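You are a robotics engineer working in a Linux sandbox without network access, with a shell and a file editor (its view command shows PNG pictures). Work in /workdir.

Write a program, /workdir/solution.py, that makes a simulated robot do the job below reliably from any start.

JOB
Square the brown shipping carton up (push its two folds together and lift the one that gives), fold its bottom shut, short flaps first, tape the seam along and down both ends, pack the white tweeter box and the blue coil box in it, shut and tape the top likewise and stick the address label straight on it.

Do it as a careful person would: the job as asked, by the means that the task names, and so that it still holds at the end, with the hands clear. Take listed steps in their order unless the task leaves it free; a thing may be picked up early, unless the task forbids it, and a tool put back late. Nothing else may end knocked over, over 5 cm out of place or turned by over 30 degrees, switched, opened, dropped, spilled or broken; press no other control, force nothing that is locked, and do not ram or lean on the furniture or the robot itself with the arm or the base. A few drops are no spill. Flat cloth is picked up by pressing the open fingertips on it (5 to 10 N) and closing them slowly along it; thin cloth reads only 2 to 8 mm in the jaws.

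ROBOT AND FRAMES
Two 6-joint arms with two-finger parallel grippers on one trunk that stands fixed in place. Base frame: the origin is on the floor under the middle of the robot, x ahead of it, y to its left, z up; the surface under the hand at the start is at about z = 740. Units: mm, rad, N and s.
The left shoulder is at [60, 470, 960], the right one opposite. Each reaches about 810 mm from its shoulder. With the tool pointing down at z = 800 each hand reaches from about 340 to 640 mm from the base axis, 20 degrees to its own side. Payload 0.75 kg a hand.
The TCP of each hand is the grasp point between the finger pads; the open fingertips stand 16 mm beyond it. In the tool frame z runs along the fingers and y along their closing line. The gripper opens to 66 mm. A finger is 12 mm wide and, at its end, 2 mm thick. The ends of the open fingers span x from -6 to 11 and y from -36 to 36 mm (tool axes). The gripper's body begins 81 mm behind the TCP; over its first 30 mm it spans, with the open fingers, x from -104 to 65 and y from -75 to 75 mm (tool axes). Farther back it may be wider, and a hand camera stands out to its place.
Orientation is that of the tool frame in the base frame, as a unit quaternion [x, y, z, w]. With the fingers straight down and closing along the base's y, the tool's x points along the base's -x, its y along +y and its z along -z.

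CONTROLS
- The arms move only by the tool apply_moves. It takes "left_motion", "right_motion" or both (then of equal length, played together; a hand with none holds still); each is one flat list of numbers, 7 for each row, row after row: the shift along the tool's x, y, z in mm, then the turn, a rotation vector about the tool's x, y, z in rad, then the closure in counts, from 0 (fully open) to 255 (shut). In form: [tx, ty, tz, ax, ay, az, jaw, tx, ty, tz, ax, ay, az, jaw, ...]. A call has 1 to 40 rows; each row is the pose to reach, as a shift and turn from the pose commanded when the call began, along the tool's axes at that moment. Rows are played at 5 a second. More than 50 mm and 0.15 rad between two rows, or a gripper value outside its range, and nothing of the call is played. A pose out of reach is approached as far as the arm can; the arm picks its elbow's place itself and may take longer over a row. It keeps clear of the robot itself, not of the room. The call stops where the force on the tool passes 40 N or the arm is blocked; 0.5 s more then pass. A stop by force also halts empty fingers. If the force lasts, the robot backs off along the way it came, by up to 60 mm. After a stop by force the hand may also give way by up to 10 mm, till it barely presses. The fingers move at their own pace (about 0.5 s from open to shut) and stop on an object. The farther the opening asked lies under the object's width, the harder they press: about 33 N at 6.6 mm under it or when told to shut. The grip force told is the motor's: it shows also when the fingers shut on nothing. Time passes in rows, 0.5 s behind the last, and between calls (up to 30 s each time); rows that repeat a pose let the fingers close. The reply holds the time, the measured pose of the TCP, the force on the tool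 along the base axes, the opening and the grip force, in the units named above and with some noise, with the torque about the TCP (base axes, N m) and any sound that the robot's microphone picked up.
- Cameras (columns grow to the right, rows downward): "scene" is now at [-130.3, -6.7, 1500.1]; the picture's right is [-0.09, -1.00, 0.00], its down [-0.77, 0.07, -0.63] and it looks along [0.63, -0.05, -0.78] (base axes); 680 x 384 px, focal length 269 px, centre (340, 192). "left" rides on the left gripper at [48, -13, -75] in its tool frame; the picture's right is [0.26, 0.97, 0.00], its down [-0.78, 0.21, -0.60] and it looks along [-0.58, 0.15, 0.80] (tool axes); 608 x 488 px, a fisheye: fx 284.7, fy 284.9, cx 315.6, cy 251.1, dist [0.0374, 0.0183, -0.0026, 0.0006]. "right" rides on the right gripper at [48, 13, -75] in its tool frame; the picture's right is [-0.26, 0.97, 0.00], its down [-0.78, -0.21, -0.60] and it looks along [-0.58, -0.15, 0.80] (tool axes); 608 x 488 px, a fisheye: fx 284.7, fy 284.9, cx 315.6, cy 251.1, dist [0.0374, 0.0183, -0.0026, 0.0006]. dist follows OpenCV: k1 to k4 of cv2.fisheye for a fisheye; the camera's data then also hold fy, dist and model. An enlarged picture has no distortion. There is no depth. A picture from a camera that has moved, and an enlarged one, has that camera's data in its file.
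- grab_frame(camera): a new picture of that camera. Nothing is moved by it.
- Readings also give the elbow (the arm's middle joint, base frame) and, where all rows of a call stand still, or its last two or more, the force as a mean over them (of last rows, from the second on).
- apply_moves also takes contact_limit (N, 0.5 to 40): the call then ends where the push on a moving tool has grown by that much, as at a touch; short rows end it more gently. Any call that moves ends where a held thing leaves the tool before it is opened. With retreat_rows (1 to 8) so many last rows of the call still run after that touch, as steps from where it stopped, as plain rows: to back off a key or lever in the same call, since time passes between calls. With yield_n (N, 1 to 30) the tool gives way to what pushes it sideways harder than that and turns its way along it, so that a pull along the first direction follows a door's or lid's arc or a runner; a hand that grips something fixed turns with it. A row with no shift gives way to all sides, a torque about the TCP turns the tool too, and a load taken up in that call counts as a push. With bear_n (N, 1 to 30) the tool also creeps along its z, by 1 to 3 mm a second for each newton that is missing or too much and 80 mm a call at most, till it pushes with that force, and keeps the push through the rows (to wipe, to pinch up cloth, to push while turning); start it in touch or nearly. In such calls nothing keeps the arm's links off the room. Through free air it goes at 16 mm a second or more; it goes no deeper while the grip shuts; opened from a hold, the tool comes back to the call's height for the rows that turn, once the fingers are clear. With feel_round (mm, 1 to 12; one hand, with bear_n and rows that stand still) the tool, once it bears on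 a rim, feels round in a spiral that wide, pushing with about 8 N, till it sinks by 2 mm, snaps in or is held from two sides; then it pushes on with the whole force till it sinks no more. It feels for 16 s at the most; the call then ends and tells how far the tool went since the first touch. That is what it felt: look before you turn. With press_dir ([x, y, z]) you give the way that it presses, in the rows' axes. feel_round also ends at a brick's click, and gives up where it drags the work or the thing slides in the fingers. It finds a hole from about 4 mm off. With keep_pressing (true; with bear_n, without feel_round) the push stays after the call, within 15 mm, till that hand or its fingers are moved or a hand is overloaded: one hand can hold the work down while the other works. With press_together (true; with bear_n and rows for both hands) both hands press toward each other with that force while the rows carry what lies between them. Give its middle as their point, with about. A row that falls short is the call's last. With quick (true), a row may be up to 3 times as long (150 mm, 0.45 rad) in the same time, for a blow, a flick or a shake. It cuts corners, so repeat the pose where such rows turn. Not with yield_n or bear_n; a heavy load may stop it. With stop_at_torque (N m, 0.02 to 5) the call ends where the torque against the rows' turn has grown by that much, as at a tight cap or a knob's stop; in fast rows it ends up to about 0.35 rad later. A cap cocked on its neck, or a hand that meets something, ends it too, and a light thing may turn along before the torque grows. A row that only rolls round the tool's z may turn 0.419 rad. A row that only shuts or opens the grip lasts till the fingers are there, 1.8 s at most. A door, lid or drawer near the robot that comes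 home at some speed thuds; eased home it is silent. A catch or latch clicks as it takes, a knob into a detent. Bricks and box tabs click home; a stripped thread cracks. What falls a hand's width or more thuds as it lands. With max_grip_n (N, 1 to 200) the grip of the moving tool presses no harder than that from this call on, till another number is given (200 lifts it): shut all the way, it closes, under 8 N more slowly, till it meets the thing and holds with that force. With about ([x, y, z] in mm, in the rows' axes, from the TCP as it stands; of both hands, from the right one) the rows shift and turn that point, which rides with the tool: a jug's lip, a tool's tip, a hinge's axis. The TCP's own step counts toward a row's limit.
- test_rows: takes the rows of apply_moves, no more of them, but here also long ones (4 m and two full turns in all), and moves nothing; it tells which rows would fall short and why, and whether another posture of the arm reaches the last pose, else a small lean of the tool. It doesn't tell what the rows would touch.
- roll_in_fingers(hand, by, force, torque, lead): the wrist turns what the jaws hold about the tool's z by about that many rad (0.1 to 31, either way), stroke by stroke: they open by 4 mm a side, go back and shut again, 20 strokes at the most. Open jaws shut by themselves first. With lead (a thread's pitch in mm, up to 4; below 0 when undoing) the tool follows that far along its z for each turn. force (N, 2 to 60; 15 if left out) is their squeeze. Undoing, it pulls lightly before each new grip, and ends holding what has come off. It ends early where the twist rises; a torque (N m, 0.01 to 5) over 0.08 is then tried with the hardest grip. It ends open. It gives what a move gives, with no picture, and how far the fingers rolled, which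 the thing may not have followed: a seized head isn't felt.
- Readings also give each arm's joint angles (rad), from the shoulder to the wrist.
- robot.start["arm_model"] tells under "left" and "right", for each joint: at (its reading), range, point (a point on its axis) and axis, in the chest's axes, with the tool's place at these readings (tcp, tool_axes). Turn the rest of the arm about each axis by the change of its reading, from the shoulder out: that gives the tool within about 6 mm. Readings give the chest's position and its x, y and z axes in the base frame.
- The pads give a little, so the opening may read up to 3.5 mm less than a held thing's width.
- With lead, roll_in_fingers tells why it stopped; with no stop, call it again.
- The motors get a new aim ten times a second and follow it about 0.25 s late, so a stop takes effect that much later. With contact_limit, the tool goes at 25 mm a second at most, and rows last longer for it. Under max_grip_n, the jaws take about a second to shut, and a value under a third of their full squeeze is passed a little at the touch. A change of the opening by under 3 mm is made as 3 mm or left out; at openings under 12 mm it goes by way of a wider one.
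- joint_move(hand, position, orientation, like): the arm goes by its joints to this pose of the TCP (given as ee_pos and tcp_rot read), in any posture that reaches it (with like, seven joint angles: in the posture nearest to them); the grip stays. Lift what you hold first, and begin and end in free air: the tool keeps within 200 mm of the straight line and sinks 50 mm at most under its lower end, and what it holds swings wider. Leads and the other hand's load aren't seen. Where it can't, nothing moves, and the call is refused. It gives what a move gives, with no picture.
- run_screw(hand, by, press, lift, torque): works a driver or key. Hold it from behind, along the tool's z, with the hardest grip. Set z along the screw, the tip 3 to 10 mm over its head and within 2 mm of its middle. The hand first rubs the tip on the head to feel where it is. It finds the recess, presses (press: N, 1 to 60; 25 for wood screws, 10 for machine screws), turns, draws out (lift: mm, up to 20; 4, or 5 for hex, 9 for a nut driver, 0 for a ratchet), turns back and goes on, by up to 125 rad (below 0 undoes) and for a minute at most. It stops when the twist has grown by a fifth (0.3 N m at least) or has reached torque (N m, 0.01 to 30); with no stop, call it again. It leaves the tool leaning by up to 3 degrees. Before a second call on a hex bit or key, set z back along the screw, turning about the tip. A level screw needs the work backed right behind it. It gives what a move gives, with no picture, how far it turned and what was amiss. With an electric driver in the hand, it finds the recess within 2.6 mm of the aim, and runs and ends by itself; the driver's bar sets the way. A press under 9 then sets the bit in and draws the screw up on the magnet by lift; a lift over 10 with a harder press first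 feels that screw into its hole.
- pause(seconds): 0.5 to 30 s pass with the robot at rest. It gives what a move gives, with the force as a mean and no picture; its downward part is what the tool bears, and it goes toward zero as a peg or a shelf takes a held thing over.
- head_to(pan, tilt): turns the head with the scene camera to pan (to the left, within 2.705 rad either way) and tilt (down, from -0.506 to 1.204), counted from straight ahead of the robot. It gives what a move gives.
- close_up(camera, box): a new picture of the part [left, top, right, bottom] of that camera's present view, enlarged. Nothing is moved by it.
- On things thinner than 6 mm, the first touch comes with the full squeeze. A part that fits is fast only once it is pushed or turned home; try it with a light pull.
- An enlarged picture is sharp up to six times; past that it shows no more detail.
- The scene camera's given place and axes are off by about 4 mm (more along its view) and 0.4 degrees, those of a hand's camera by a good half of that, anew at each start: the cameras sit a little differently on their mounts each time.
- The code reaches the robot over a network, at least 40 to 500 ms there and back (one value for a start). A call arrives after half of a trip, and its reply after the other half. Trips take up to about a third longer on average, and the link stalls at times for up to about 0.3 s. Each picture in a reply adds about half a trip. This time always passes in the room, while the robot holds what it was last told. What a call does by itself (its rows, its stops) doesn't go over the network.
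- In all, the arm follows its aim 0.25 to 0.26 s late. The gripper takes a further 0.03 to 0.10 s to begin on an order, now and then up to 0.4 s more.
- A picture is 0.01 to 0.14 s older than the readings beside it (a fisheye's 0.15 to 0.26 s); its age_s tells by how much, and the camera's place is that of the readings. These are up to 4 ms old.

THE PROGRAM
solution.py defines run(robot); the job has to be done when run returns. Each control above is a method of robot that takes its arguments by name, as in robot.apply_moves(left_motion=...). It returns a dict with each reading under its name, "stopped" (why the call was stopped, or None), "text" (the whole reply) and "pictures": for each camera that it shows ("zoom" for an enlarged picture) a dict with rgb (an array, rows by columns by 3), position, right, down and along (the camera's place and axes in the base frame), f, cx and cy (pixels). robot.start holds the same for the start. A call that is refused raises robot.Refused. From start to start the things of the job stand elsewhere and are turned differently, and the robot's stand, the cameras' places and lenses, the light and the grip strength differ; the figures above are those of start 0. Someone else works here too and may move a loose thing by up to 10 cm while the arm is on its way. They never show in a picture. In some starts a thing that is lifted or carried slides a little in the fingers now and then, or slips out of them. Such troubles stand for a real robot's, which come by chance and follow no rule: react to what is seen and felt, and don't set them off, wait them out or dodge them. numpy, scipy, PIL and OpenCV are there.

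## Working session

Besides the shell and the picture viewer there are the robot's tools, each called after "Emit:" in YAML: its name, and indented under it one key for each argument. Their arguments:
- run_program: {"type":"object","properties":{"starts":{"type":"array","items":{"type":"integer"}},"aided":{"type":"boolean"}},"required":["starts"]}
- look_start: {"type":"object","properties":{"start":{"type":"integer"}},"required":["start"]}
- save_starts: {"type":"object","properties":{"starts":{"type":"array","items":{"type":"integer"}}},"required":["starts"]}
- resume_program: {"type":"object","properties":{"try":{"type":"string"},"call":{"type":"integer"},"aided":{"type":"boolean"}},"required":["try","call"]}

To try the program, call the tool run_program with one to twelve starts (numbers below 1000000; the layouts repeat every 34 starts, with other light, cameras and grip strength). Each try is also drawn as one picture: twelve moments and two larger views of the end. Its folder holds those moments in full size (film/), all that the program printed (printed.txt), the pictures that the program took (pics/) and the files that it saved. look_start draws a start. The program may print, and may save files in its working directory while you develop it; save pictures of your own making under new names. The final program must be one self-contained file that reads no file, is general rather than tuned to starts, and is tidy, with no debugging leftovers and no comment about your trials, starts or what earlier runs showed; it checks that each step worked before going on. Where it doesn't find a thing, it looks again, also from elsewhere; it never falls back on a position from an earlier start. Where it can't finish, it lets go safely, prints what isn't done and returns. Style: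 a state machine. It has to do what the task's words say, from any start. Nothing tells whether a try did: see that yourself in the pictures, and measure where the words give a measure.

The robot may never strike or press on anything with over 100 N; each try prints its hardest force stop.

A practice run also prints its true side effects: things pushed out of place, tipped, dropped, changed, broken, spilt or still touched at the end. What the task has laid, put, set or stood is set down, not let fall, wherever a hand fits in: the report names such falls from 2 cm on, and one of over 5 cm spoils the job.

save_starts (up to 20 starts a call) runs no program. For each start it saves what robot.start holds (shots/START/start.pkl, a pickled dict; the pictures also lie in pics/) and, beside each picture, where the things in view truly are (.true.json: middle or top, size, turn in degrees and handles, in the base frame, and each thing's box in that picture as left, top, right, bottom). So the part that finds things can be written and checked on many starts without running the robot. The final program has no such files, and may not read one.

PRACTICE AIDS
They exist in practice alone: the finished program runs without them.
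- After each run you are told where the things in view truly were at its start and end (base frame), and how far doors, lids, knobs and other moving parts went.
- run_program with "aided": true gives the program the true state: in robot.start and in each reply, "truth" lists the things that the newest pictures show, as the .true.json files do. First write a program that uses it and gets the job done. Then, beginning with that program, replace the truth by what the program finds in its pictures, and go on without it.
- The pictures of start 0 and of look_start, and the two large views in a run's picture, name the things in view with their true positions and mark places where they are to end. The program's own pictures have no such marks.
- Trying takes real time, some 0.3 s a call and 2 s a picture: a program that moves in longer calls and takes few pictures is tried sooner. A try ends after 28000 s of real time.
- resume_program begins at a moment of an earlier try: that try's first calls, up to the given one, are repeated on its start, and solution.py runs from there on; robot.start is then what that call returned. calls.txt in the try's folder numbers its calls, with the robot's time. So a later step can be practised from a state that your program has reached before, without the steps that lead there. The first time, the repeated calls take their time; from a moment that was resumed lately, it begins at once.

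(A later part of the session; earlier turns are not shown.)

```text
truly, at the end (base frame, mm): brown shipping carton middle [287.0, -222.0, 866.0], turned -89.0 degrees; white tweeter box middle [378.0, -48.0, 769.0], turned 94.0 degrees; brown shipping carton inside top [364.0, -220.0, 911.0], turned -89.0 degrees; blue coil box middle [368.0, 40.0, 765.0], turned 99.0 degrees; address label middle [508.0, 36.0, 815.0], turned -100.0 degrees; red tape gun middle [550.0, -672.0, 827.0], turned -38.0 degrees; brown shipping carton left wall middle [362.0, -109.0, 866.0], turned to 89.5 degrees (shut 90.0, open 0.0); orange parts tray middle [374.0, -6.0, 746.0], turned 97.0 degrees; brown shipping carton left bottom flap middle [362.0, -147.0, 913.0], turned to 90.0 degrees (shut 90.0, open 0.0); label feeder middle [533.0, 31.0, 777.0], turned -100.0 degrees; brown shipping carton left top flap middle [362.0, -109.0, 782.0], turned to 0.5 degrees (shut 90.0, open 0.0)
truly, parts that move: brown shipping carton back top flap turns from 90 (shut) to 0 (open) degrees: 0 at the start, -0.1 to 3.8 on the way, 0.6 at the end; brown shipping carton back wall turns from 90 (shut) to 0 (open) degrees: 178 at the start, 45 to 178 on the way, 90.5 at the end; brown shipping carton front top flap turns from 90 (shut) to 0 (open) degrees: 0 at the start, -2.9 to 2.7 on the way, 1.4 at the end; brown shipping carton left top flap turns from 90 (shut) to 0 (open) degrees: 0 at the start, 0 to 0.5 on the way, 0.5 at the end; brown shipping carton left wall turns from 90 (shut) to 0 (open) degrees: 2 at the start, 2 to 135 on the way, 89.5 at the end; brown shipping carton back bottom flap turns from 90 (shut) to 0 (open) degrees: 0 at the start, -26.9 to 90.4 on the way, 90.2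 at the end; brown shipping carton front bottom flap turns from 90 (shut) to 0 (open) degrees: 0 at the start, 0 to 90.4 on the way, 90.3 at the end; brown shipping carton left bottom flap turns from 90 (shut) to 0 (open) degrees: 0 at the start, 0 to 159.8 on the way, 90 at the end
survey 0 | make_room 65 | lay_out 91 | push_open 116 | raise_fold 148 | overbend 150 | stand_up 162 | fold_short 186 | fold_long 202 | hold_flaps 220 | take_gun 241 | tape 250 | tape: the right hand has lost what it held
hold_flaps 270 | take_gun 287 | take_gun: the tape gun cannot be found
hold_flaps 298 | take_gun 314 | take_gun: the tape gun cannot be found
hold_flaps 325 | take_gun 341 | take_gun: the tape gun cannot be found
tidy_up 352 | Not done: shut the bottom, pack the boxes, shut the top, stick the label on straight.
calls 374

start 16: the program ran to its end; ended at 1992 s after 876 calls; force stops 0; side effects: none; picture: runs/108_start16/film.png
truly, at the start (base frame, mm): brown shipping carton middle [443.0, -236.0, 742.0], turned -79.0 degrees; white tweeter box middle [322.0, 79.0, 769.0], turned -76.0 degrees; brown shipping carton inside top [399.0, -245.0, 818.0], turned -79.0 degrees; blue coil box middle [346.0, -8.0, 765.0], turned -72.0 degrees; address label middle [494.0, 20.0, 815.0], turned -110.0 degrees; orange parts tray middle [334.0, 35.0, 746.0], turned -74.0 degrees; label feeder middle [518.0, 10.0, 777.0], turned -110.0 degrees; brown shipping carton left bottom flap middle [353.0, -218.0, 748.0], turned to 0.0 degrees (shut 90.0, open 0.0); brown shipping carton front bottom flap middle [356.0, -253.0, 742.0], turned to 0.0 degrees (shut 90.0, open 0.0); brown shipping carton left wall middle [436.0, -202.0, 748.0], turned to 2.0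 degrees (shut 90.0, open 0.0); brown shipping carton back bottom flap middle [384.0, -400.0, 751.0], turned to 0.0 degrees (shut 90.0, open 0.0); brown shipping carton back wall middle [471.0, -384.0, 751.0], turned to 178.0 degrees (shut 90.0, open 0.0); brown shipping carton left top flap middle [519.0, -186.0, 748.0], turned to 0.0 degrees (shut 90.0, open 0.0); brown shipping carton front top flap middle [530.0, -219.0, 742.0], turned to 0.0 degrees (shut 90.0, open 0.0); brown shipping carton back top flap middle [559.0, -367.0, 751.0], turned to 0.0 degrees (shut 90.0, open 0.0)
truly, at the end (base frame, mm): brown shipping carton middle [423.0, -192.0, 792.0], turned -94.0 degrees; address label middle [323.0, -180.0, 845.0], turned 176.0 degrees; red tape gun middle [450.0, -659.0, 769.0], turned -14.0 degrees; orange parts tray middle [340.0, 38.0, 746.0], turned -75.0 degrees; brown shipping carton left wall middle [354.0, -77.0, 792.0], turned to 88.7 degrees (shut 90.0, open 0.0); brown shipping carton left top flap middle [353.0, -115.0, 839.0], turned to 90.0 degrees (shut 90.0, open 0.0); lid middle [-130.0, -730.0, 973.0], turned 90.0 degrees; label feeder middle [518.0, 10.0, 777.0], turned -111.0 degrees
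truly, parts that move: brown shipping carton left bottom flap turns from 90 (shut) to 0 (open) degrees: 0 at the start, 0 to 159.1 on the way, 89.7 at the end; brown shipping carton front bottom flap turns from 90 (shut) to 0 (open) degrees: 0 at the start, 0 to 90.3 on the way, 90 at the end; brown shipping carton left wall turns from 90 (shut) to 0 (open) degrees: 2 at the start, 2 to 135 on the way, 88.7 at the end; brown shipping carton back bottom flap turns from 90 (shut) to 0 (open) degrees: 0 at the start, -30.4 to 90.3 on the way, 90 at the end; brown shipping carton back wall turns from 90 (shut) to 0 (open) degrees: 178 at the start, 45 to 178 on the way, 91.3 at the end; brown shipping carton left top flap turns from 90 (shut) to 0 (open) degrees: 0 at the start, 0 to 158.4 on the way, 90 at the end; brown shipping carton front top flap turns from 90 (shut) to 0 (open) degrees: 0 at the start, -1.3 to 90.3 on the way, 90.1 at the end; brown shipping carton back top flap turns from 90 (shut) to 0 (open) degrees: 0 at the start, -31.1 to 90.3 on the way, 90.3 at the end
survey 0 | make_room 61 | lay_out 87 | push_open 114 | raise_fold 147 | overbend 149 | stand_up 162 | fold_short 189 | fold_long 228 | hold_flaps 245 | take_gun 271 | tape 280 | check_tape 301 | hold_flaps 305 | take_gun 388 | tape 397 | check_tape 418 | lay_over 422 | stand_up2 445 | pack2 473 | pack2 518 | fold_short2 536 | fold_long2 593 | hold_flaps2 613 | take_gun2 638 | tape2 647 | check_tape2 668 | hold_flaps2 672 | take_gun2 749 | tape2 758 | check_tape2 779 | take_label2 783 | lay_label2 797 | press_label2 823 | tidy_up2 852 | The job is done.
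calls 876

start 17: the program ran to its end; ended at 1988 s after 902 calls; force stops 0; side effects: none; picture: runs/108_start17/film.png
truly, at the start (base frame, mm): brown shipping carton middle [438.0, -282.0, 742.0], turned -84.0 degrees; white tweeter box middle [341.0, 16.0, 769.0], turned -100.0 degrees; brown shipping carton inside top [394.0, -286.0, 818.0], turned -84.0 degrees; blue coil box middle [329.0, -74.0, 765.0], turned -96.0 degrees; address label middle [499.0, 25.0, 815.0], turned -90.0 degrees; brown shipping carton front bottom flap middle [350.0, -291.0, 742.0], turned to 0.0 degrees (shut 90.0, open 0.0); brown shipping carton left bottom flap middle [350.0, -256.0, 748.0], turned to 0.0 degrees (shut 90.0, open 0.0); brown shipping carton back bottom flap middle [366.0, -440.0, 751.0], turned to 0.0 degrees (shut 90.0, open 0.0); brown shipping carton left wall middle [435.0, -247.0, 748.0], turned to 2.0 degrees (shut 90.0, open 0.0); brown shipping carton back wall middle [454.0, -431.0, 751.0], turned to 178.0 degrees (shut 90.0, open 0.0); orange parts tray middle [335.0, -29.0, 746.0], turned -98.0 degrees; brown shipping carton left top flap middle [519.0, -238.0, 748.0], turned to 0.0 degrees (shut 90.0, open 0.0); brown shipping carton front top flap middle [527.0, -272.0, 742.0], turned to 0.0 degrees (shut 90.0, open 0.0); brown shipping carton back top flap middle [543.0, -421.0, 751.0], turned to 0.0 degrees (shut 90.0, open 0.0); label feeder middle [525.0, 25.0, 777.0], turned -90.0 degrees; red tape gun middle [430.0, -655.0, 769.0], turned 5.0 degrees
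truly, at the end (base frame, mm): brown shipping carton middle [402.0, -243.0, 792.0], turned -94.0 degrees; address label middle [301.0, -239.0, 846.0], turned 176.0 degrees; red tape gun middle [430.0, -655.0, 769.0], turned 5.0 degrees; orange parts tray middle [344.0, -26.0, 746.0], turned -97.0 degrees; label feeder middle [525.0, 25.0, 777.0], turned -90.0 degrees; brown shipping carton left wall middle [332.0, -127.0, 792.0], turned to 89.9 degrees (shut 90.0, open 0.0); lid middle [-130.0, -730.0, 973.0], turned 90.0 degrees
truly, parts that move: brown shipping carton front bottom flap turns from 90 (shut) to 0 (open) degrees: 0 at the start, 0 to 90.3 on the way, 90 at the end; brown shipping carton left bottom flap turns from 90 (shut) to 0 (open) degrees: 0 at the start, 0 to 160.6 on the way, 89.7 at the end; brown shipping carton back bottom flap turns from 90 (shut) to 0 (open) degrees: 0 at the start, -30 to 90.3 on the way, 90 at the end; brown shipping carton left wall turns from 90 (shut) to 0 (open) degrees: 2 at the start, 2 to 135 on the way, 89.9 at the end; brown shipping carton back wall turns from 90 (shut) to 0 (open) degrees: 178 at the start, 45 to 178 on the way, 90.1 at the end; brown shipping carton left top flap turns from 90 (shut) to 0 (open) degrees: 0 at the start, 0 to 157.2 on the way, 89.7 at the end; brown shipping carton front top flap turns from 90 (shut) to 0 (open) degrees: 0 at the start, -2.7 to 90.4 on the way, 90 at the end; brown shipping carton back top flap turns from 90 (shut) to 0 (open) degrees: 0 at the start, -30.5 to 90.3 on the way, 90 at the end
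survey 0 | make_room 60 | lay_out 87 | push_open 104 | raise_fold 138 | overbend 140 | stand_up 152 | fold_short 180 | fold_long 196 | hold_flaps 216 | take_gun 238 | tape 247 | check_tape 268 | hold_flaps 272 | take_gun 356 | tape 365 | check_tape 386 | check_tape: the seam is not taped
hold_flaps 390 | take_gun 404 | tape 413 | check_tape 434 | lay_over 438 | stand_up2 461 | pack2 489 | pack2 533 | fold_short2 550 | fold_long2 613 | hold_flaps2 633 | take_gun2 656 | tape2 665 | check_tape2 686 | hold_flaps2 690 | take_gun2 771 | tape2 780 | check_tape2 801 | take_label2 805 | lay_label2 820 | press_label2 847 | tidy_up2 880 | The job is done.
calls 902

start 18: the program ran to its end; ended at 2088 s after 861 calls; force stops 1, the hardest at 40 N; side effects: ship tray was pushed out of place; ship label is still touched; picture: runs/108_start18/film.png
truly, at the start (base frame, mm): brown shipping carton middle [402.0, -367.0, 742.0], turned -74.0 degrees; white tweeter box middle [310.0, 0.0, 769.0], turned -92.0 degrees; brown shipping carton inside top [359.0, -379.0, 818.0], turned -74.0 degrees; blue coil box middle [310.0, -90.0, 765.0], turned -88.0 degrees; address label middle [462.0, 3.0, 815.0], turned -88.0 degrees; orange parts tray middle [310.0, -45.0, 746.0], turned -90.0 degrees; brown shipping carton left bottom flap middle [311.0, -356.0, 748.0], turned to 0.0 degrees (shut 90.0, open 0.0); brown shipping carton front bottom flap middle [317.0, -391.0, 742.0], turned to 0.0 degrees (shut 90.0, open 0.0); brown shipping carton left wall middle [393.0, -333.0, 748.0], turned to 2.0 degrees (shut 90.0, open 0.0); label feeder middle [488.0, 4.0, 777.0], turned -88.0 degrees; brown shipping carton back bottom flap middle [357.0, -535.0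, 751.0], turned to 0.0 degrees (shut 90.0, open 0.0); brown shipping carton back wall middle [443.0, -511.0, 751.0], turned to 178.0 degrees (shut 90.0, open 0.0); brown shipping carton left top flap middle [475.0, -310.0, 748.0], turned to 0.0 degrees (shut 90.0, open 0.0); brown shipping carton front top flap middle [488.0, -343.0, 742.0], turned to 0.0 degrees (shut 90.0, open 0.0); brown shipping carton back top flap middle [528.0, -487.0, 751.0], turned to 0.0 degrees (shut 90.0, open 0.0); red tape gun middle [411.0, -706.0, 769.0], turned 14.0 degrees
truly, at the end (base frame, mm): brown shipping carton middle [413.0, -190.0, 792.0], turned -92.0 degrees; address label middle [235.0, 226.0, 1002.0], turned -71.0 degrees; red tape gun middle [411.0, -702.0, 769.0], turned 16.0 degrees; orange parts tray middle [315.0, 74.0, 746.0], turned -90.0 degrees; brown shipping carton left wall middle [340.0, -75.0, 792.0], turned to 90.6 degrees (shut 90.0, open 0.0); brown shipping carton left top flap middle [338.0, -113.0, 839.0], turned to 90.0 degrees (shut 90.0, open 0.0); label feeder middle [488.0, 4.0, 777.0], turned -88.0 degrees; lid middle [-130.0, -780.0, 973.0], turned 90.0 degrees
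truly, parts that move: brown shipping carton left bottom flap turns from 90 (shut) to 0 (open) degrees: 0 at the start, 0 to 155.2 on the way, 89.7 at the end; brown shipping carton front bottom flap turns from 90 (shut) to 0 (open) degrees: 0 at the start, 0 to 90.4 on the way, 90 at the end; brown shipping carton left wall turns from 90 (shut) to 0 (open) degrees: 2 at the start, 2 to 135 on the way, 90.6 at the end; brown shipping carton back bottom flap turns from 90 (shut) to 0 (open) degrees: 0 at the start, -31 to 90.4 on the way, 90 at the end; brown shipping carton back wall turns from 90 (shut) to 0 (open) degrees: 178 at the start, 45 to 178 on the way, 89.4 at the end; brown shipping carton left top flap turns from 90 (shut) to 0 (open) degrees: 0 at the start, 0 to 157.7 on the way, 90 at the end; brown shipping carton front top flap turns from 90 (shut) to 0 (open) degrees: 0 at the start, -2 to 90.4 on the way, 90.1 at the end; brown shipping carton back top flap turns from 90 (shut) to 0 (open) degrees: 0 at the start, -31.6 to 90.4 on the way, 90.3 at the end
survey 0 | make_room 60 | lay_out 87 | push_open 128 | raise_fold 160 | overbend 162 | stand_up 173 | fold_short 201 | fold_long 215 | hold_flaps 234 | take_gun 280 | tape 289 | check_tape 310 | hold_flaps 314 | take_gun 394 | tape 403 | check_tape 424 | lay_over 428 | stand_up2 452 | pack2 483 | pack2 527 | fold_short2 545 | fold_long2 605 | hold_flaps2 624 | take_gun2 645 | tape2 654 | check_tape2 675 | hold_flaps2 679 | take_gun2 780 | tape2 789 | check_tape2 810 | take_label2 814 | lay_label2 827 | lay_label: the carton is not in its place
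lay_label2 831 | lay_label: the carton is not in its place
lay_label2 835 | lay_label: the carton is not in its place
tidy_up2 839 | Not done: stick the label on straight, put the tray back.
calls 861
```

```bash
cd /workdir; wc -l src/*; ls runs | tail -15
```

```text
   245 src/a_geometry.py
   261 src/b_vision.py
   103 src/c_things.py
   211 src/d_rig.py
   278 src/e_scene.py
   210 src/f_plans.py
   224 src/g_planner.py
   464 src/h_job.py
   134 src/z_dev.py
  2130 total
106_start5
106_start6
107_start4
108_start10
108_start11
108_start12
108_start14
108_start15
108_start16
108_start17
108_start18
108_start19
108_start31
108_start6
108_start7
```

```bash
cd /workdir; cat src/h_job.py
```

```text
# ---------------------------------------------------------------- the job

STEPS = SQUARE, BOTTOM, PACK, TOP, STICK, TIDY = ('square the carton', 'shut the bottom', 'pack the boxes', 'shut the top',
                                                  'stick the label on straight', 'put the tray back')
TRIES = 4
# After trouble a state begins anew, or these earlier ones do.
FALLBACK = {**dict.fromkeys(('push_open', 'take_fold', 'raise_fold', 'overbend', 'stand_up', 'lay_over'), 'find_carton'),
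            **dict.fromkeys(('take_gun', 'tape', 'check_tape'), 'hold_flaps'), 'fold_long': 'fold_short'}


class Job:
    """The state machine. Each state does one step, checks it and returns the next state; after trouble the hands
    let go and the state begins anew, with a fresh look."""

    def __init__(self, robot):
        self.rig = Rig(robot)
        self.scene = Scene(self.rig)
        self.planner = Planner(self.scene)
        self.things, self.arms = self.scene.things, self.rig.arms
        self.on_flaps = True            # the carton stands on its top flaps while its bottom is shut
        self.halves = 0                 # how many halves of the seam are taped
        self.packed = []
        self.tray_home = self.gun_home = self.held_gun = self.pinch = None
        self.done = set()

    def run(self, state):
        failures = collections.Counter()
        while state:
            step = state.__name__, self.on_flaps, self.halves, len(self.packed)
            try:
                state = state()
            except Trouble as trouble:
                failures[step] += 1
                print(f'{state.__name__}: {trouble}')
                self.let_go()
                state = getattr(self, FALLBACK.get(state.__name__, state.__name__))
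                if failures[step] == TRIES:
                    break
        with contextlib.suppress(Trouble):
            if TIDY not in self.done and self.tray_home is not None:
                self.tidy_up()
        with contextlib.suppress(Trouble):
            self.scene.park(*HANDS)
        left = [step for step in STEPS if step not in self.done]
        print(f'Not done: {", ".join(left)}.' if left else 'The job is done.')

    def let_go(self):
        """Sets down what the right hand holds; opens the fingers a little and draws the hands back."""
        right = self.arms[RIGHT]
        for _ in range(3):
            with contextlib.suppress(Trouble):
                if right.holds and self.held_gun:
                    self.rig.move({RIGHT: [drawn_back(right.pose)]})
                    self.lay_gun_down()
                elif right.holds:
                    self.rig.advance(RIGHT, -Z, 240, step=5)
                    self.rig.grip(RIGHT, min(right.gap + 25, OPEN))
                    self.rig.shift(RIGHT, Z * 60)
        if self.held_gun:
            self.things[TAPE_GUN], self.held_gun = Thing(lying_gun, self.gun_home), None
        self.scene.free_hands = HANDS
        things = [TABLE_TOP, *self.scene.solids()]
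        near = {hand: arm.pose._replace(gap=min(arm.gap + 12, OPEN)) for hand, arm in self.arms.items()
                if clearance(hull(arm.pose), things) < 40}
        for poses in (near, {hand: drawn_back(pose) for hand, pose in near.items()}) if near else ():
            with contextlib.suppress(Trouble):
                self.rig.move({hand: [pose] for hand, pose in poses.items()}, max_grip_n=200)

    # ------------------------------------------------------------ what several states need

    @property
    def carton(self):
        return self.things[CARTON].values

    @property
    def unpacked(self):
        return [name for name in BOXES if name not in self.packed]

    def lying(self, values):
        return Thing(functools.partial(lying_carton, shut=BOTTOM in self.done), values, [10])

    def standing(self, values, flaps, on_flaps):
        return Thing(functools.partial(standing_carton, on_flaps=on_flaps), [*values[:3], 90, *[flaps] * 4], [3] + [8] * 4)

    def reach_for(self, name, planner):
        def plan_for(values):
            rating, plan = planner(values)
            check(rating > -1, f'the {name} is out of reach')
            return plan

        return self.scene.reach_for(name, plan_for)

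    def locate_tray(self):
        """Finds the tray, and the boxes that it has taken along."""
        before = self.things[PARTS_TRAY].values
        values = self.scene.locate(PARTS_TRAY).values
        for name in self.unpacked:
            self.things[name].values = self.things[name].values + values - before
            self.scene.glance(name, SCENE, reach=30)
        return values

    def slide_tray(self, goal):
        """The left hand slides the tray, with what is in it, to the goal."""
        start = self.things[PARTS_TRAY].values
        if norm((goal - start)[:2]) < 12:
            return
        plan = self.reach_for(PARTS_TRAY, lambda values: self.planner.sliding(values, vec(*goal[:2], values[2])))
        self.rig.move(part(plan, 1, 2))
        self.rig.settle(LEFT)
        self.rig.move(part(plan, 2, 3), step=6)
        depth = self.rig.advance(LEFT, -Z, 22, lag=2.5, step=2)
        check(depth, 'the fingertips do not find the table')
        self.rig.shift(LEFT, Z * 6)
        check(2 < self.rig.grip(LEFT, 0, 15) < 9, "the tray's rim was missed")
        self.rig.shift(LEFT, -Z * 5)
        self.rig.move(offset(part(plan, 3, 4), {LEFT: Z * (1 - depth)}), step=8)
        self.rig.grip(LEFT, 17)
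        self.rig.move(part(plan, 4))
        self.things[PARTS_TRAY].values = vec(*goal[:2], start[2])
        for name in self.unpacked:
            self.things[name].values = self.things[name].values + at(goal - start, 0)
        self.scene.park(LEFT)
        check(norm((self.locate_tray() - goal)[:2]) < 15, 'the tray did not come along')

    def squeeze(self, plan):
        """The left hand comes to its wall, and the right one presses the carton against it; gives the rest of the plan."""
        self.rig.move(part(plan, 1, 2))
        self.rig.settle(*HANDS)
        self.rig.move({LEFT: plan[LEFT][2:3]}, step=4)
        gone = self.rig.advance(RIGHT, unit(plan[RIGHT][2].place - plan[RIGHT][1].place), 44, lag=7, against=LEFT)
        check(gone, 'the fingertips do not meet the carton')
        tips = {hand: np.array([pose.place + pose.axes @ TIP for pose in poses]) for hand, poses in plan.items()}
        ways = [unit(right - left) * (gone - 14) for left, right in zip(tips[LEFT], tips[RIGHT])]
        return {LEFT: plan[LEFT][3:], RIGHT: [shifted(pose, -way) for pose, way in zip(plan[RIGHT], ways)][3:]}

    def bring(self, room_at, spots, what):
        """Unless there is room where the carton stands, slides and turns it, stroke by stroke, to a spot with room."""
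        carrying, goal = functools.partial(self.planner.carrying, on_flaps=self.on_flaps), None
        for strokes in range(9):
            here = self.scene.locate(CARTON).values[:3]
            if room_at(here) > (0 if strokes and apart(here, goal) < 15 else 3 - strokes / 3):
                return
            if goal is None:
                if self.planner.free(body(WORK_SPOTS[0]), CARTON, FEEDER) < 12:
                    self.slide_tray(self.planner.tray_away(self.locate_tray()))
                goal = choose(spots, lambda spot: least(rating(spot) for rating in (self.planner.stands, room_at)), what)
            end = self.planner.stroke(self.carton[:3], goal, TURNING_SPOTS, body, carrying)
            plan = self.squeeze(self.reach_for(CARTON, lambda values: carrying(values[:3], end)))
            self.rig.move(part(plan, 0, -1), step=8, angle=0.07)
            self.things[CARTON].values[:3] = end
            self.rig.move(part(plan, -1), step=20)
        raise Trouble('the carton does not come to its spot')

    def bring_to_work(self):
        self.bring(functools.partial(self.planner.work_room, on_flaps=self.on_flaps), WORK_SPOTS, 'fold and tape the carton')

    def check_shut(self, hand):
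        """The long flaps are shut if the fingertips that press on them are at the height of the walls."""
        height = self.arms[hand].tip[2] - wall_middle(self.on_flaps) - LONG_HINGE
        check(-8 < height < 10, 'the long flaps do not lie shut')

    # ------------------------------------------------------------ states: squaring up

    def survey(self):
        for hand in HANDS:
            self.rig.take_over(hand)
        self.things.clear()
        self.scene.park(*HANDS)
        self.rig.turn_head(-0.35, 0.85)
        self.scene.survey()
        self.scene.calibrate()
        self.tray_home = self.scene.locate(PARTS_TRAY).values.copy()
        return self.make_room

    def make_room(self):
        self.slide_tray(self.planner.tray_away(self.locate_tray()))
        return self.lay_out

    def lay_out(self):
        """Slides the flat carton to where both hands reach its folds."""
        for strokes in range(9):
            if self.planner.flat_room(self.scene.locate(CARTON).values) > 3 - strokes / 3:
                return self.push_open
            end = self.planner.stroke(self.carton, self.planner.flat_spot(self.carton), FLAT_SPOTS, flat_carton, self.planner.dragging)
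            plan = self.reach_for(CARTON, lambda values: self.planner.dragging(values, end))
            self.rig.move(part(plan, 1, 2))
            depths = {hand: self.rig.advance(hand, -Z, 36, lag=8 if hand == LEFT else 5.5) for hand in plan}
            check(all(depths.values()), 'the fingertips do not meet the carton')
            plan = offset(plan, {hand: Z * (10 - depth) for hand, depth in depths.items()})
            self.rig.move(part(plan, 2, -1), step=8)
            self.things[CARTON].values = end
            self.rig.move(part(plan, -1), step=20)
        raise Trouble('the flat carton does not come to its spot')

    def flank(self, plan):
        """Takes the hands down beside the folds, the left one to the table."""
        self.rig.move(part(plan, 1, 2))
        self.rig.settle(*HANDS)
        check(self.rig.advance(LEFT, -Z, 21, lag=2.5), 'the left fingertips do not find the table')

    def push_open(self):
        """Pushes the folds together, and lifts the right one as it gives."""
        self.flank(self.reach_for(CARTON, lambda values: self.planner.squaring(opened(values, 0))))
        frame, left, right = Frame(opened(self.carton, 0)), self.arms[LEFT], self.arms[RIGHT]
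        check(self.rig.advance(RIGHT, -Z, 21, lag=2.5), 'the right fingertip does not find the table')
        self.rig.shift(RIGHT, Z * (right.lag[2] + 7))
        self.rig.settle(RIGHT)
        self.rig.shift(RIGHT, -frame.u * 12)
        check(self.rig.advance(RIGHT, -frame.u, 48, lag=14, stall=0.3), 'the folds were missed')
        self.rig.move({RIGHT: [shifted(right.aim, Z * 24), shifted(right.aim, Z * 27 - frame.u * 7)]}, step=4)
        fold = (left.aim.place + left.aim.axes @ TIP - frame.middle) @ frame.u
        self.things[CARTON] = self.lying([*frame(fold + LENGTH / 2 + 2)[:2], frame.yaw, 12])
        return self.raise_fold

    def take_fold(self):
        """Takes up the carton again where it has sprung back part of the way."""
        self.flank(self.reach_for(CARTON, self.planner.squaring))
        self.rig.move({RIGHT: [on_arc(Frame(self.carton), self.carton[3], push, -5) for push in (-8, 12)]}, step=4)
        return self.raise_fold

    def raise_fold(self):
        frame = Frame(self.carton)
        arc = ((20, 22), (28, 16), (36, 12), (45, 9), (55, 7), (65, 5), (76, 4), (86, 3))
        self.rig.move({RIGHT: [on_arc(frame, shear, push) for shear, push in arc if shear >= min(self.carton[3] + 5, 86)]}, step=10)
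        self.carton[3] = 86
        check(self.scene.glance(CARTON, SCENE, reach=30) and self.carton[3] > 70, 'the carton has not risen')
        return self.overbend

    def overbend(self):
        """Bends the creases well past square, and holds them there, so that they spring back to square."""
        frame = Frame(self.carton)
        check(self.rig.advance(RIGHT, -Z, 30, step=2), 'the finger does not meet the carton')
        start = self.arms[RIGHT].aim.place - on_arc(frame, self.carton[3], 0).place
        self.rig.shift(LEFT, Z * 8 - frame.u * 10)
        self.scene.park(LEFT)
        self.rig.move({RIGHT: [shifted(on_arc(frame, shear, 0), start) for shear in (*range(90, 131, 5), 132)]}, step=10)
        self.rig.wait(90)
        self.rig.move({RIGHT: [on_arc(frame, shear, 3) for shear in (128, 120, 110, 100, 95)] + [on_arc(frame, 90, -5, 70)]}, step=10)
        self.carton[3] = 90
        check(self.scene.glance(CARTON, SCENE) and abs(self.carton[3] - 90) < 6, 'the carton is not square')
        self.done.add(SQUARE)
        return self.stand_up

    def find_carton(self):
        """Looks how the carton has come to rest, and goes on from there."""
        self.scene.park(*HANDS)
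        place = self.carton[:3]
        if SQUARE not in self.done:
            cases = [(Thing(flat_carton, place), self.lay_out), *((self.lying([*place, shear]), self.take_fold) for shear in (30, 55, 85))]
        elif BOTTOM not in self.done:
            cases = [(self.lying([*place, 90]), self.stand_up), (self.standing(place, 0, True), self.fold_short)]
        else:
            cases = [(self.lying([*place, 90]), self.stand_up), (self.standing(place, 90, True), self.lay_over),
                     (self.standing(place, 0, False), self.pack)]
        state = cases[self.scene.tell(CARTON, [thing for thing, _ in cases])][1]
        self.on_flaps = BOTTOM not in self.done or state == self.lay_over
        return state

    def stand_up(self):
        """Takes the lying carton by its upper long flap, and stands it with that end up."""
        goal = self.planner.standing_spot(self.carton, self.on_flaps)
        plan = self.reach_for(CARTON, lambda values: self.planner.raising(values, goal, self.on_flaps))
        self.rig.move(part(plan, 1, 2))
        self.rig.settle(RIGHT)
        self.rig.move(part(plan, 2, 3))
        self.rig.move(part(plan, 3, 4), step=5, rest=5, max_grip_n=200)
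        check(0.8 < self.arms[RIGHT].gap < 12, 'the flap was missed')
        self.things[CARTON].values[:3] = goal
        self.rig.carry(RIGHT, plan[RIGHT][4:7], step=10, angle=0.07)
        self.rig.advance(RIGHT, -Z, 70, step=4)
        self.things[CARTON] = self.standing(goal, 0, self.on_flaps)
        self.rig.grip(RIGHT, 30)
        self.rig.shift(RIGHT, Z * 75)
        self.scene.park(RIGHT)
        check(self.scene.glance(CARTON, SCENE), 'the carton does not stand')
        return self.fold_short if self.on_flaps else self.pack

    # ------------------------------------------------------------ states: shutting an end

    def fold_short(self):
        self.bring_to_work()
        plan = self.reach_for(CARTON, lambda values: self.planner.short_flaps(values, self.on_flaps))
        self.rig.move(part(plan, 1, 2), max_grip_n=200)
        self.rig.settle(*HANDS)
        self.rig.move(part(plan, 2, -5), step=8)
        for k in (-5, -4, -3):
            with contextlib.suppress(Stopped):
                self.rig.move(part(plan, k, k + 1), rest=4)
        self.rig.move(part(plan, -3), step=15)
        self.things[CARTON].values[4:6] = 90
        return self.fold_long

    def fold_long(self):
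        plan = self.reach_for(CARTON, lambda values: self.planner.long_flaps(values, self.on_flaps))
        self.rig.move(part(plan, 1, 2))
        self.rig.settle(*HANDS)
        self.rig.move(part(plan, 2), step=6)
        for hand in HANDS:
            self.rig.advance(hand, -Z, 30, lag=2.5)
            self.check_shut(hand)
        self.rig.move({hand: [shifted(arm.aim, Z * 85)] for hand, arm in self.arms.items()})
        return self.hold_flaps

    def hold_flaps(self):
        """Brings the half of the seam that is not taped to the right, and holds the flaps down with the left hand."""
        self.carton[6:8] = 90 if self.halves else SPRUNG
        self.scene.park(RIGHT)
        self.bring_to_work()
        self.scene.park(RIGHT)
        plan = self.reach_for(CARTON, lambda values: (0, {LEFT: [hold_pose(values, self.on_flaps, up) for up in (75, 15)]}))
        self.rig.settle(LEFT)
        self.rig.move(part(plan, 1), step=8)
        self.rig.advance(LEFT, -Z, 51, lag=9)
        self.check_shut(LEFT)
        self.carton[6:8] = 90
        return self.take_gun

    def take_gun(self):
        self.scene.free_hands = [RIGHT]
        plan = self.reach_for(TAPE_GUN, self.planner.arming)
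        check(self.scene.glance(CARTON, SCENE, reach=30), 'the carton is not where it was held')
        self.rig.move(part(plan, 1, 2))
        check(15 < self.rig.grip(RIGHT, 0) < 30, "the tape gun's handle was missed")
        found, self.held_gun = self.things.pop(TAPE_GUN).values, IN_LINE
        if self.gun_home is None or apart(found, self.gun_home) > 30:
            self.gun_home = found
        self.rig.carry(RIGHT, plan[RIGHT][2:], step=15, angle=0.08, rest=4)
        return self.tape

    def lay_gun_down(self):
        poses = gun_plan(self.gun_home)[RIGHT]
        self.rig.carry(RIGHT, [*poses[:1:-1], poses[1]._replace(gap=0)], step=15, angle=0.08)
        self.rig.grip(RIGHT, OPEN)
        self.things[TAPE_GUN], self.held_gun = Thing(lying_gun, self.gun_home), None
        self.rig.move({RIGHT: poses[:1]})

    def tape(self):
        """Tapes from the middle of the seam to its right end, and down that end."""
        for first, last in ((0, 2), (2, 3), (3, 7), (7, 8), (8, None)):
            check(self.arms[RIGHT].holds, 'the tape gun is not in the hand')
            self.held_gun = self.scene.measure(RIGHT, self.held_gun, gun)
            self.rig.move(roller_plan(self.carton, self.on_flaps, self.held_gun, ROLLER_WAY[first:last]), step=8, angle=0.06, rest=4)
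        self.lay_gun_down()
        return self.check_tape

    def check_tape(self):
        self.rig.move({LEFT: [hold_pose(self.carton, self.on_flaps, 70)]})
        self.scene.free_hands = HANDS
        frame = Frame(self.scene.locate(CARTON).values)
        top = wall_middle(self.on_flaps) - TABLE + LONG_HINGE
        self.scene.travel(RIGHT, view_pose(self.carton, self.on_flaps), rest=6)
        picture = self.rig.look(RIGHT)
        check(taped(picture, [frame(along, 0, top) for along in range(0, 101, 10)], frame.v), 'the seam is not taped')
        check(taped(picture, [frame(LENGTH / 2 + CARD, 0, top - down) for down in range(15, 41, 5)], frame.v),
              'the tape does not run down the end')
        self.halves += 1
        if self.halves == 1:
            self.carton[2] -= 180
            return self.hold_flaps
        self.halves = 0
        self.done.add(BOTTOM if self.on_flaps else TOP)
        return self.lay_over if self.on_flaps else self.take_label

    def lay_over(self):
        self.bring(lambda carton: self.planner.lying_spot(carton)[0] * 2, WORK_SPOTS, 'lay the carton over')
        lying = self.planner.lying_spot(self.carton[:3])[1]
        plan = self.squeeze(self.reach_for(CARTON, lambda values: self.planner.tipping(values, lying)))
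        self.rig.move(plan, step=8, angle=0.06)
        self.on_flaps = False
        self.things[CARTON] = self.lying(lying)
        self.scene.park(*HANDS)
        check(self.scene.glance(CARTON, SCENE), 'the carton does not lie on its side')
        return self.stand_up

    # ------------------------------------------------------------ states: packing and labelling

    def pack(self):
        name = self.unpacked[0]
        floor = TABLE + 4 + sum(BOXES[other][2] for other in self.packed)
        self.scene.locate(CARTON)
        self.slide_tray(self.planner.tray_near(self.locate_tray(), self.carton))
        plan = self.reach_for(name, lambda values: self.planner.packing(name, values, self.carton, floor))
        self.rig.move({RIGHT: [shifted(plan[RIGHT][1], Z * 32)]})
        self.rig.settle(RIGHT)
        self.rig.move(part(plan, 1, 2), step=6)
        check(abs(self.rig.grip(RIGHT, 0, 10) - BOXES[name][0]) < 5, f'the {name} box was missed')
        self.rig.carry(RIGHT, plan[RIGHT][2:6], step=15)
        check(abs(self.arms[RIGHT].gap - BOXES[name][0]) < 5, f'the {name} box has slipped')
        self.rig.move(part(plan, 6), step=3)
        self.rig.grip(RIGHT, OPEN)
        self.rig.move({RIGHT: [plan[RIGHT][4]._replace(gap=OPEN)]})
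        self.packed.append(name)
        del self.things[name]
        if self.unpacked:
            return self.pack
        self.done.add(PACK)
        return self.fold_short

    def take_label(self):
        self.scene.park(*HANDS)
        self.things[CARTON] = Thing(shut_carton, self.carton[:4], [3])
        pinches = self.planner.pinches(self.scene.locate(FEEDER).values)
        self.bring(lambda carton: self.planner.labelling(carton, pinches)[0], LABEL_SPOTS, 'stick the label on')
        self.pinch = self.planner.labelling(self.carton, pinches)[1]
        plan = self.reach_for(FEEDER, lambda values: self.planner.peeling(values, *self.pinch))
        self.rig.move(part(plan, 1, 2))
        self.rig.settle(LEFT)
        self.rig.move(part(plan, 2, 3), step=4)
        self.rig.grip(LEFT, 0)
        self.rig.move(part(plan, 4), step=5)
        return self.lay_label

    def lay_label(self):
        """The left hand lays the label down as the cameras guide it; the right one holds it while the left lets go."""
        held, roll = pinched(*self.pinch), self.pinch[1]
        spot = label_spot(self.carton)
        self.scene.travel(LEFT, self.planner.laying(spot, held, roll)[1][LEFT][0])
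        self.scene.travel(RIGHT, view_pose(spot, False))
        check(self.scene.glance(CARTON, SCENE, RIGHT), 'the carton is not in its place')
        spot = label_spot(self.carton)
        for _ in range(2):
            self.rig.settle(LEFT)
            held = self.scene.measure(LEFT, held, label)
            plan = self.planner.laying(spot, held, roll)[1]
            self.rig.move(part(plan, 0, 1), rest=4)
        self.rig.move(part(plan, 1, 6), step=4)
        self.scene.travel(RIGHT, dab_pose(spot, 20, 70))
        self.dab(spot, 20)
        self.rig.move(part(plan, 6), step=4)
        self.scene.park(LEFT)
        self.rig.shift(RIGHT, Z * 50)
        self.things[STUCK_LABEL] = Thing(stuck_label, spot)
        return self.press_label

    def press_label(self):
        self.scene.park(RIGHT)
        check(self.scene.glance(STUCK_LABEL, SCENE, reach=40), 'the label is not on the carton')
        spot = self.things[STUCK_LABEL].values
        self.scene.travel(RIGHT, dab_pose(spot, 48, 50))
        for along in (48, -15, -48):
            self.dab(spot, along)
            self.rig.shift(RIGHT, Z * 30)
        self.scene.park(RIGHT)
        self.scene.locate(CARTON)
        check(self.scene.glance(STUCK_LABEL, SCENE, reach=40), 'the label is not on the carton')
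        if abs(self.things[STUCK_LABEL].yaw - self.carton[2]) < 5:
            self.done.add(STICK)
        return self.tidy_up

    def dab(self, spot, along):
        self.rig.move({RIGHT: [dab_pose(spot, along, 25), dab_pose(spot, along, 8)]})
        self.rig.advance(RIGHT, -Z, 24, lag=3)

    def tidy_up(self):
        self.scene.park(RIGHT)
        self.slide_tray(self.tray_home)
        self.done.add(TIDY)


def run(robot):
    job = Job(robot)
    job.run(job.survey)
```

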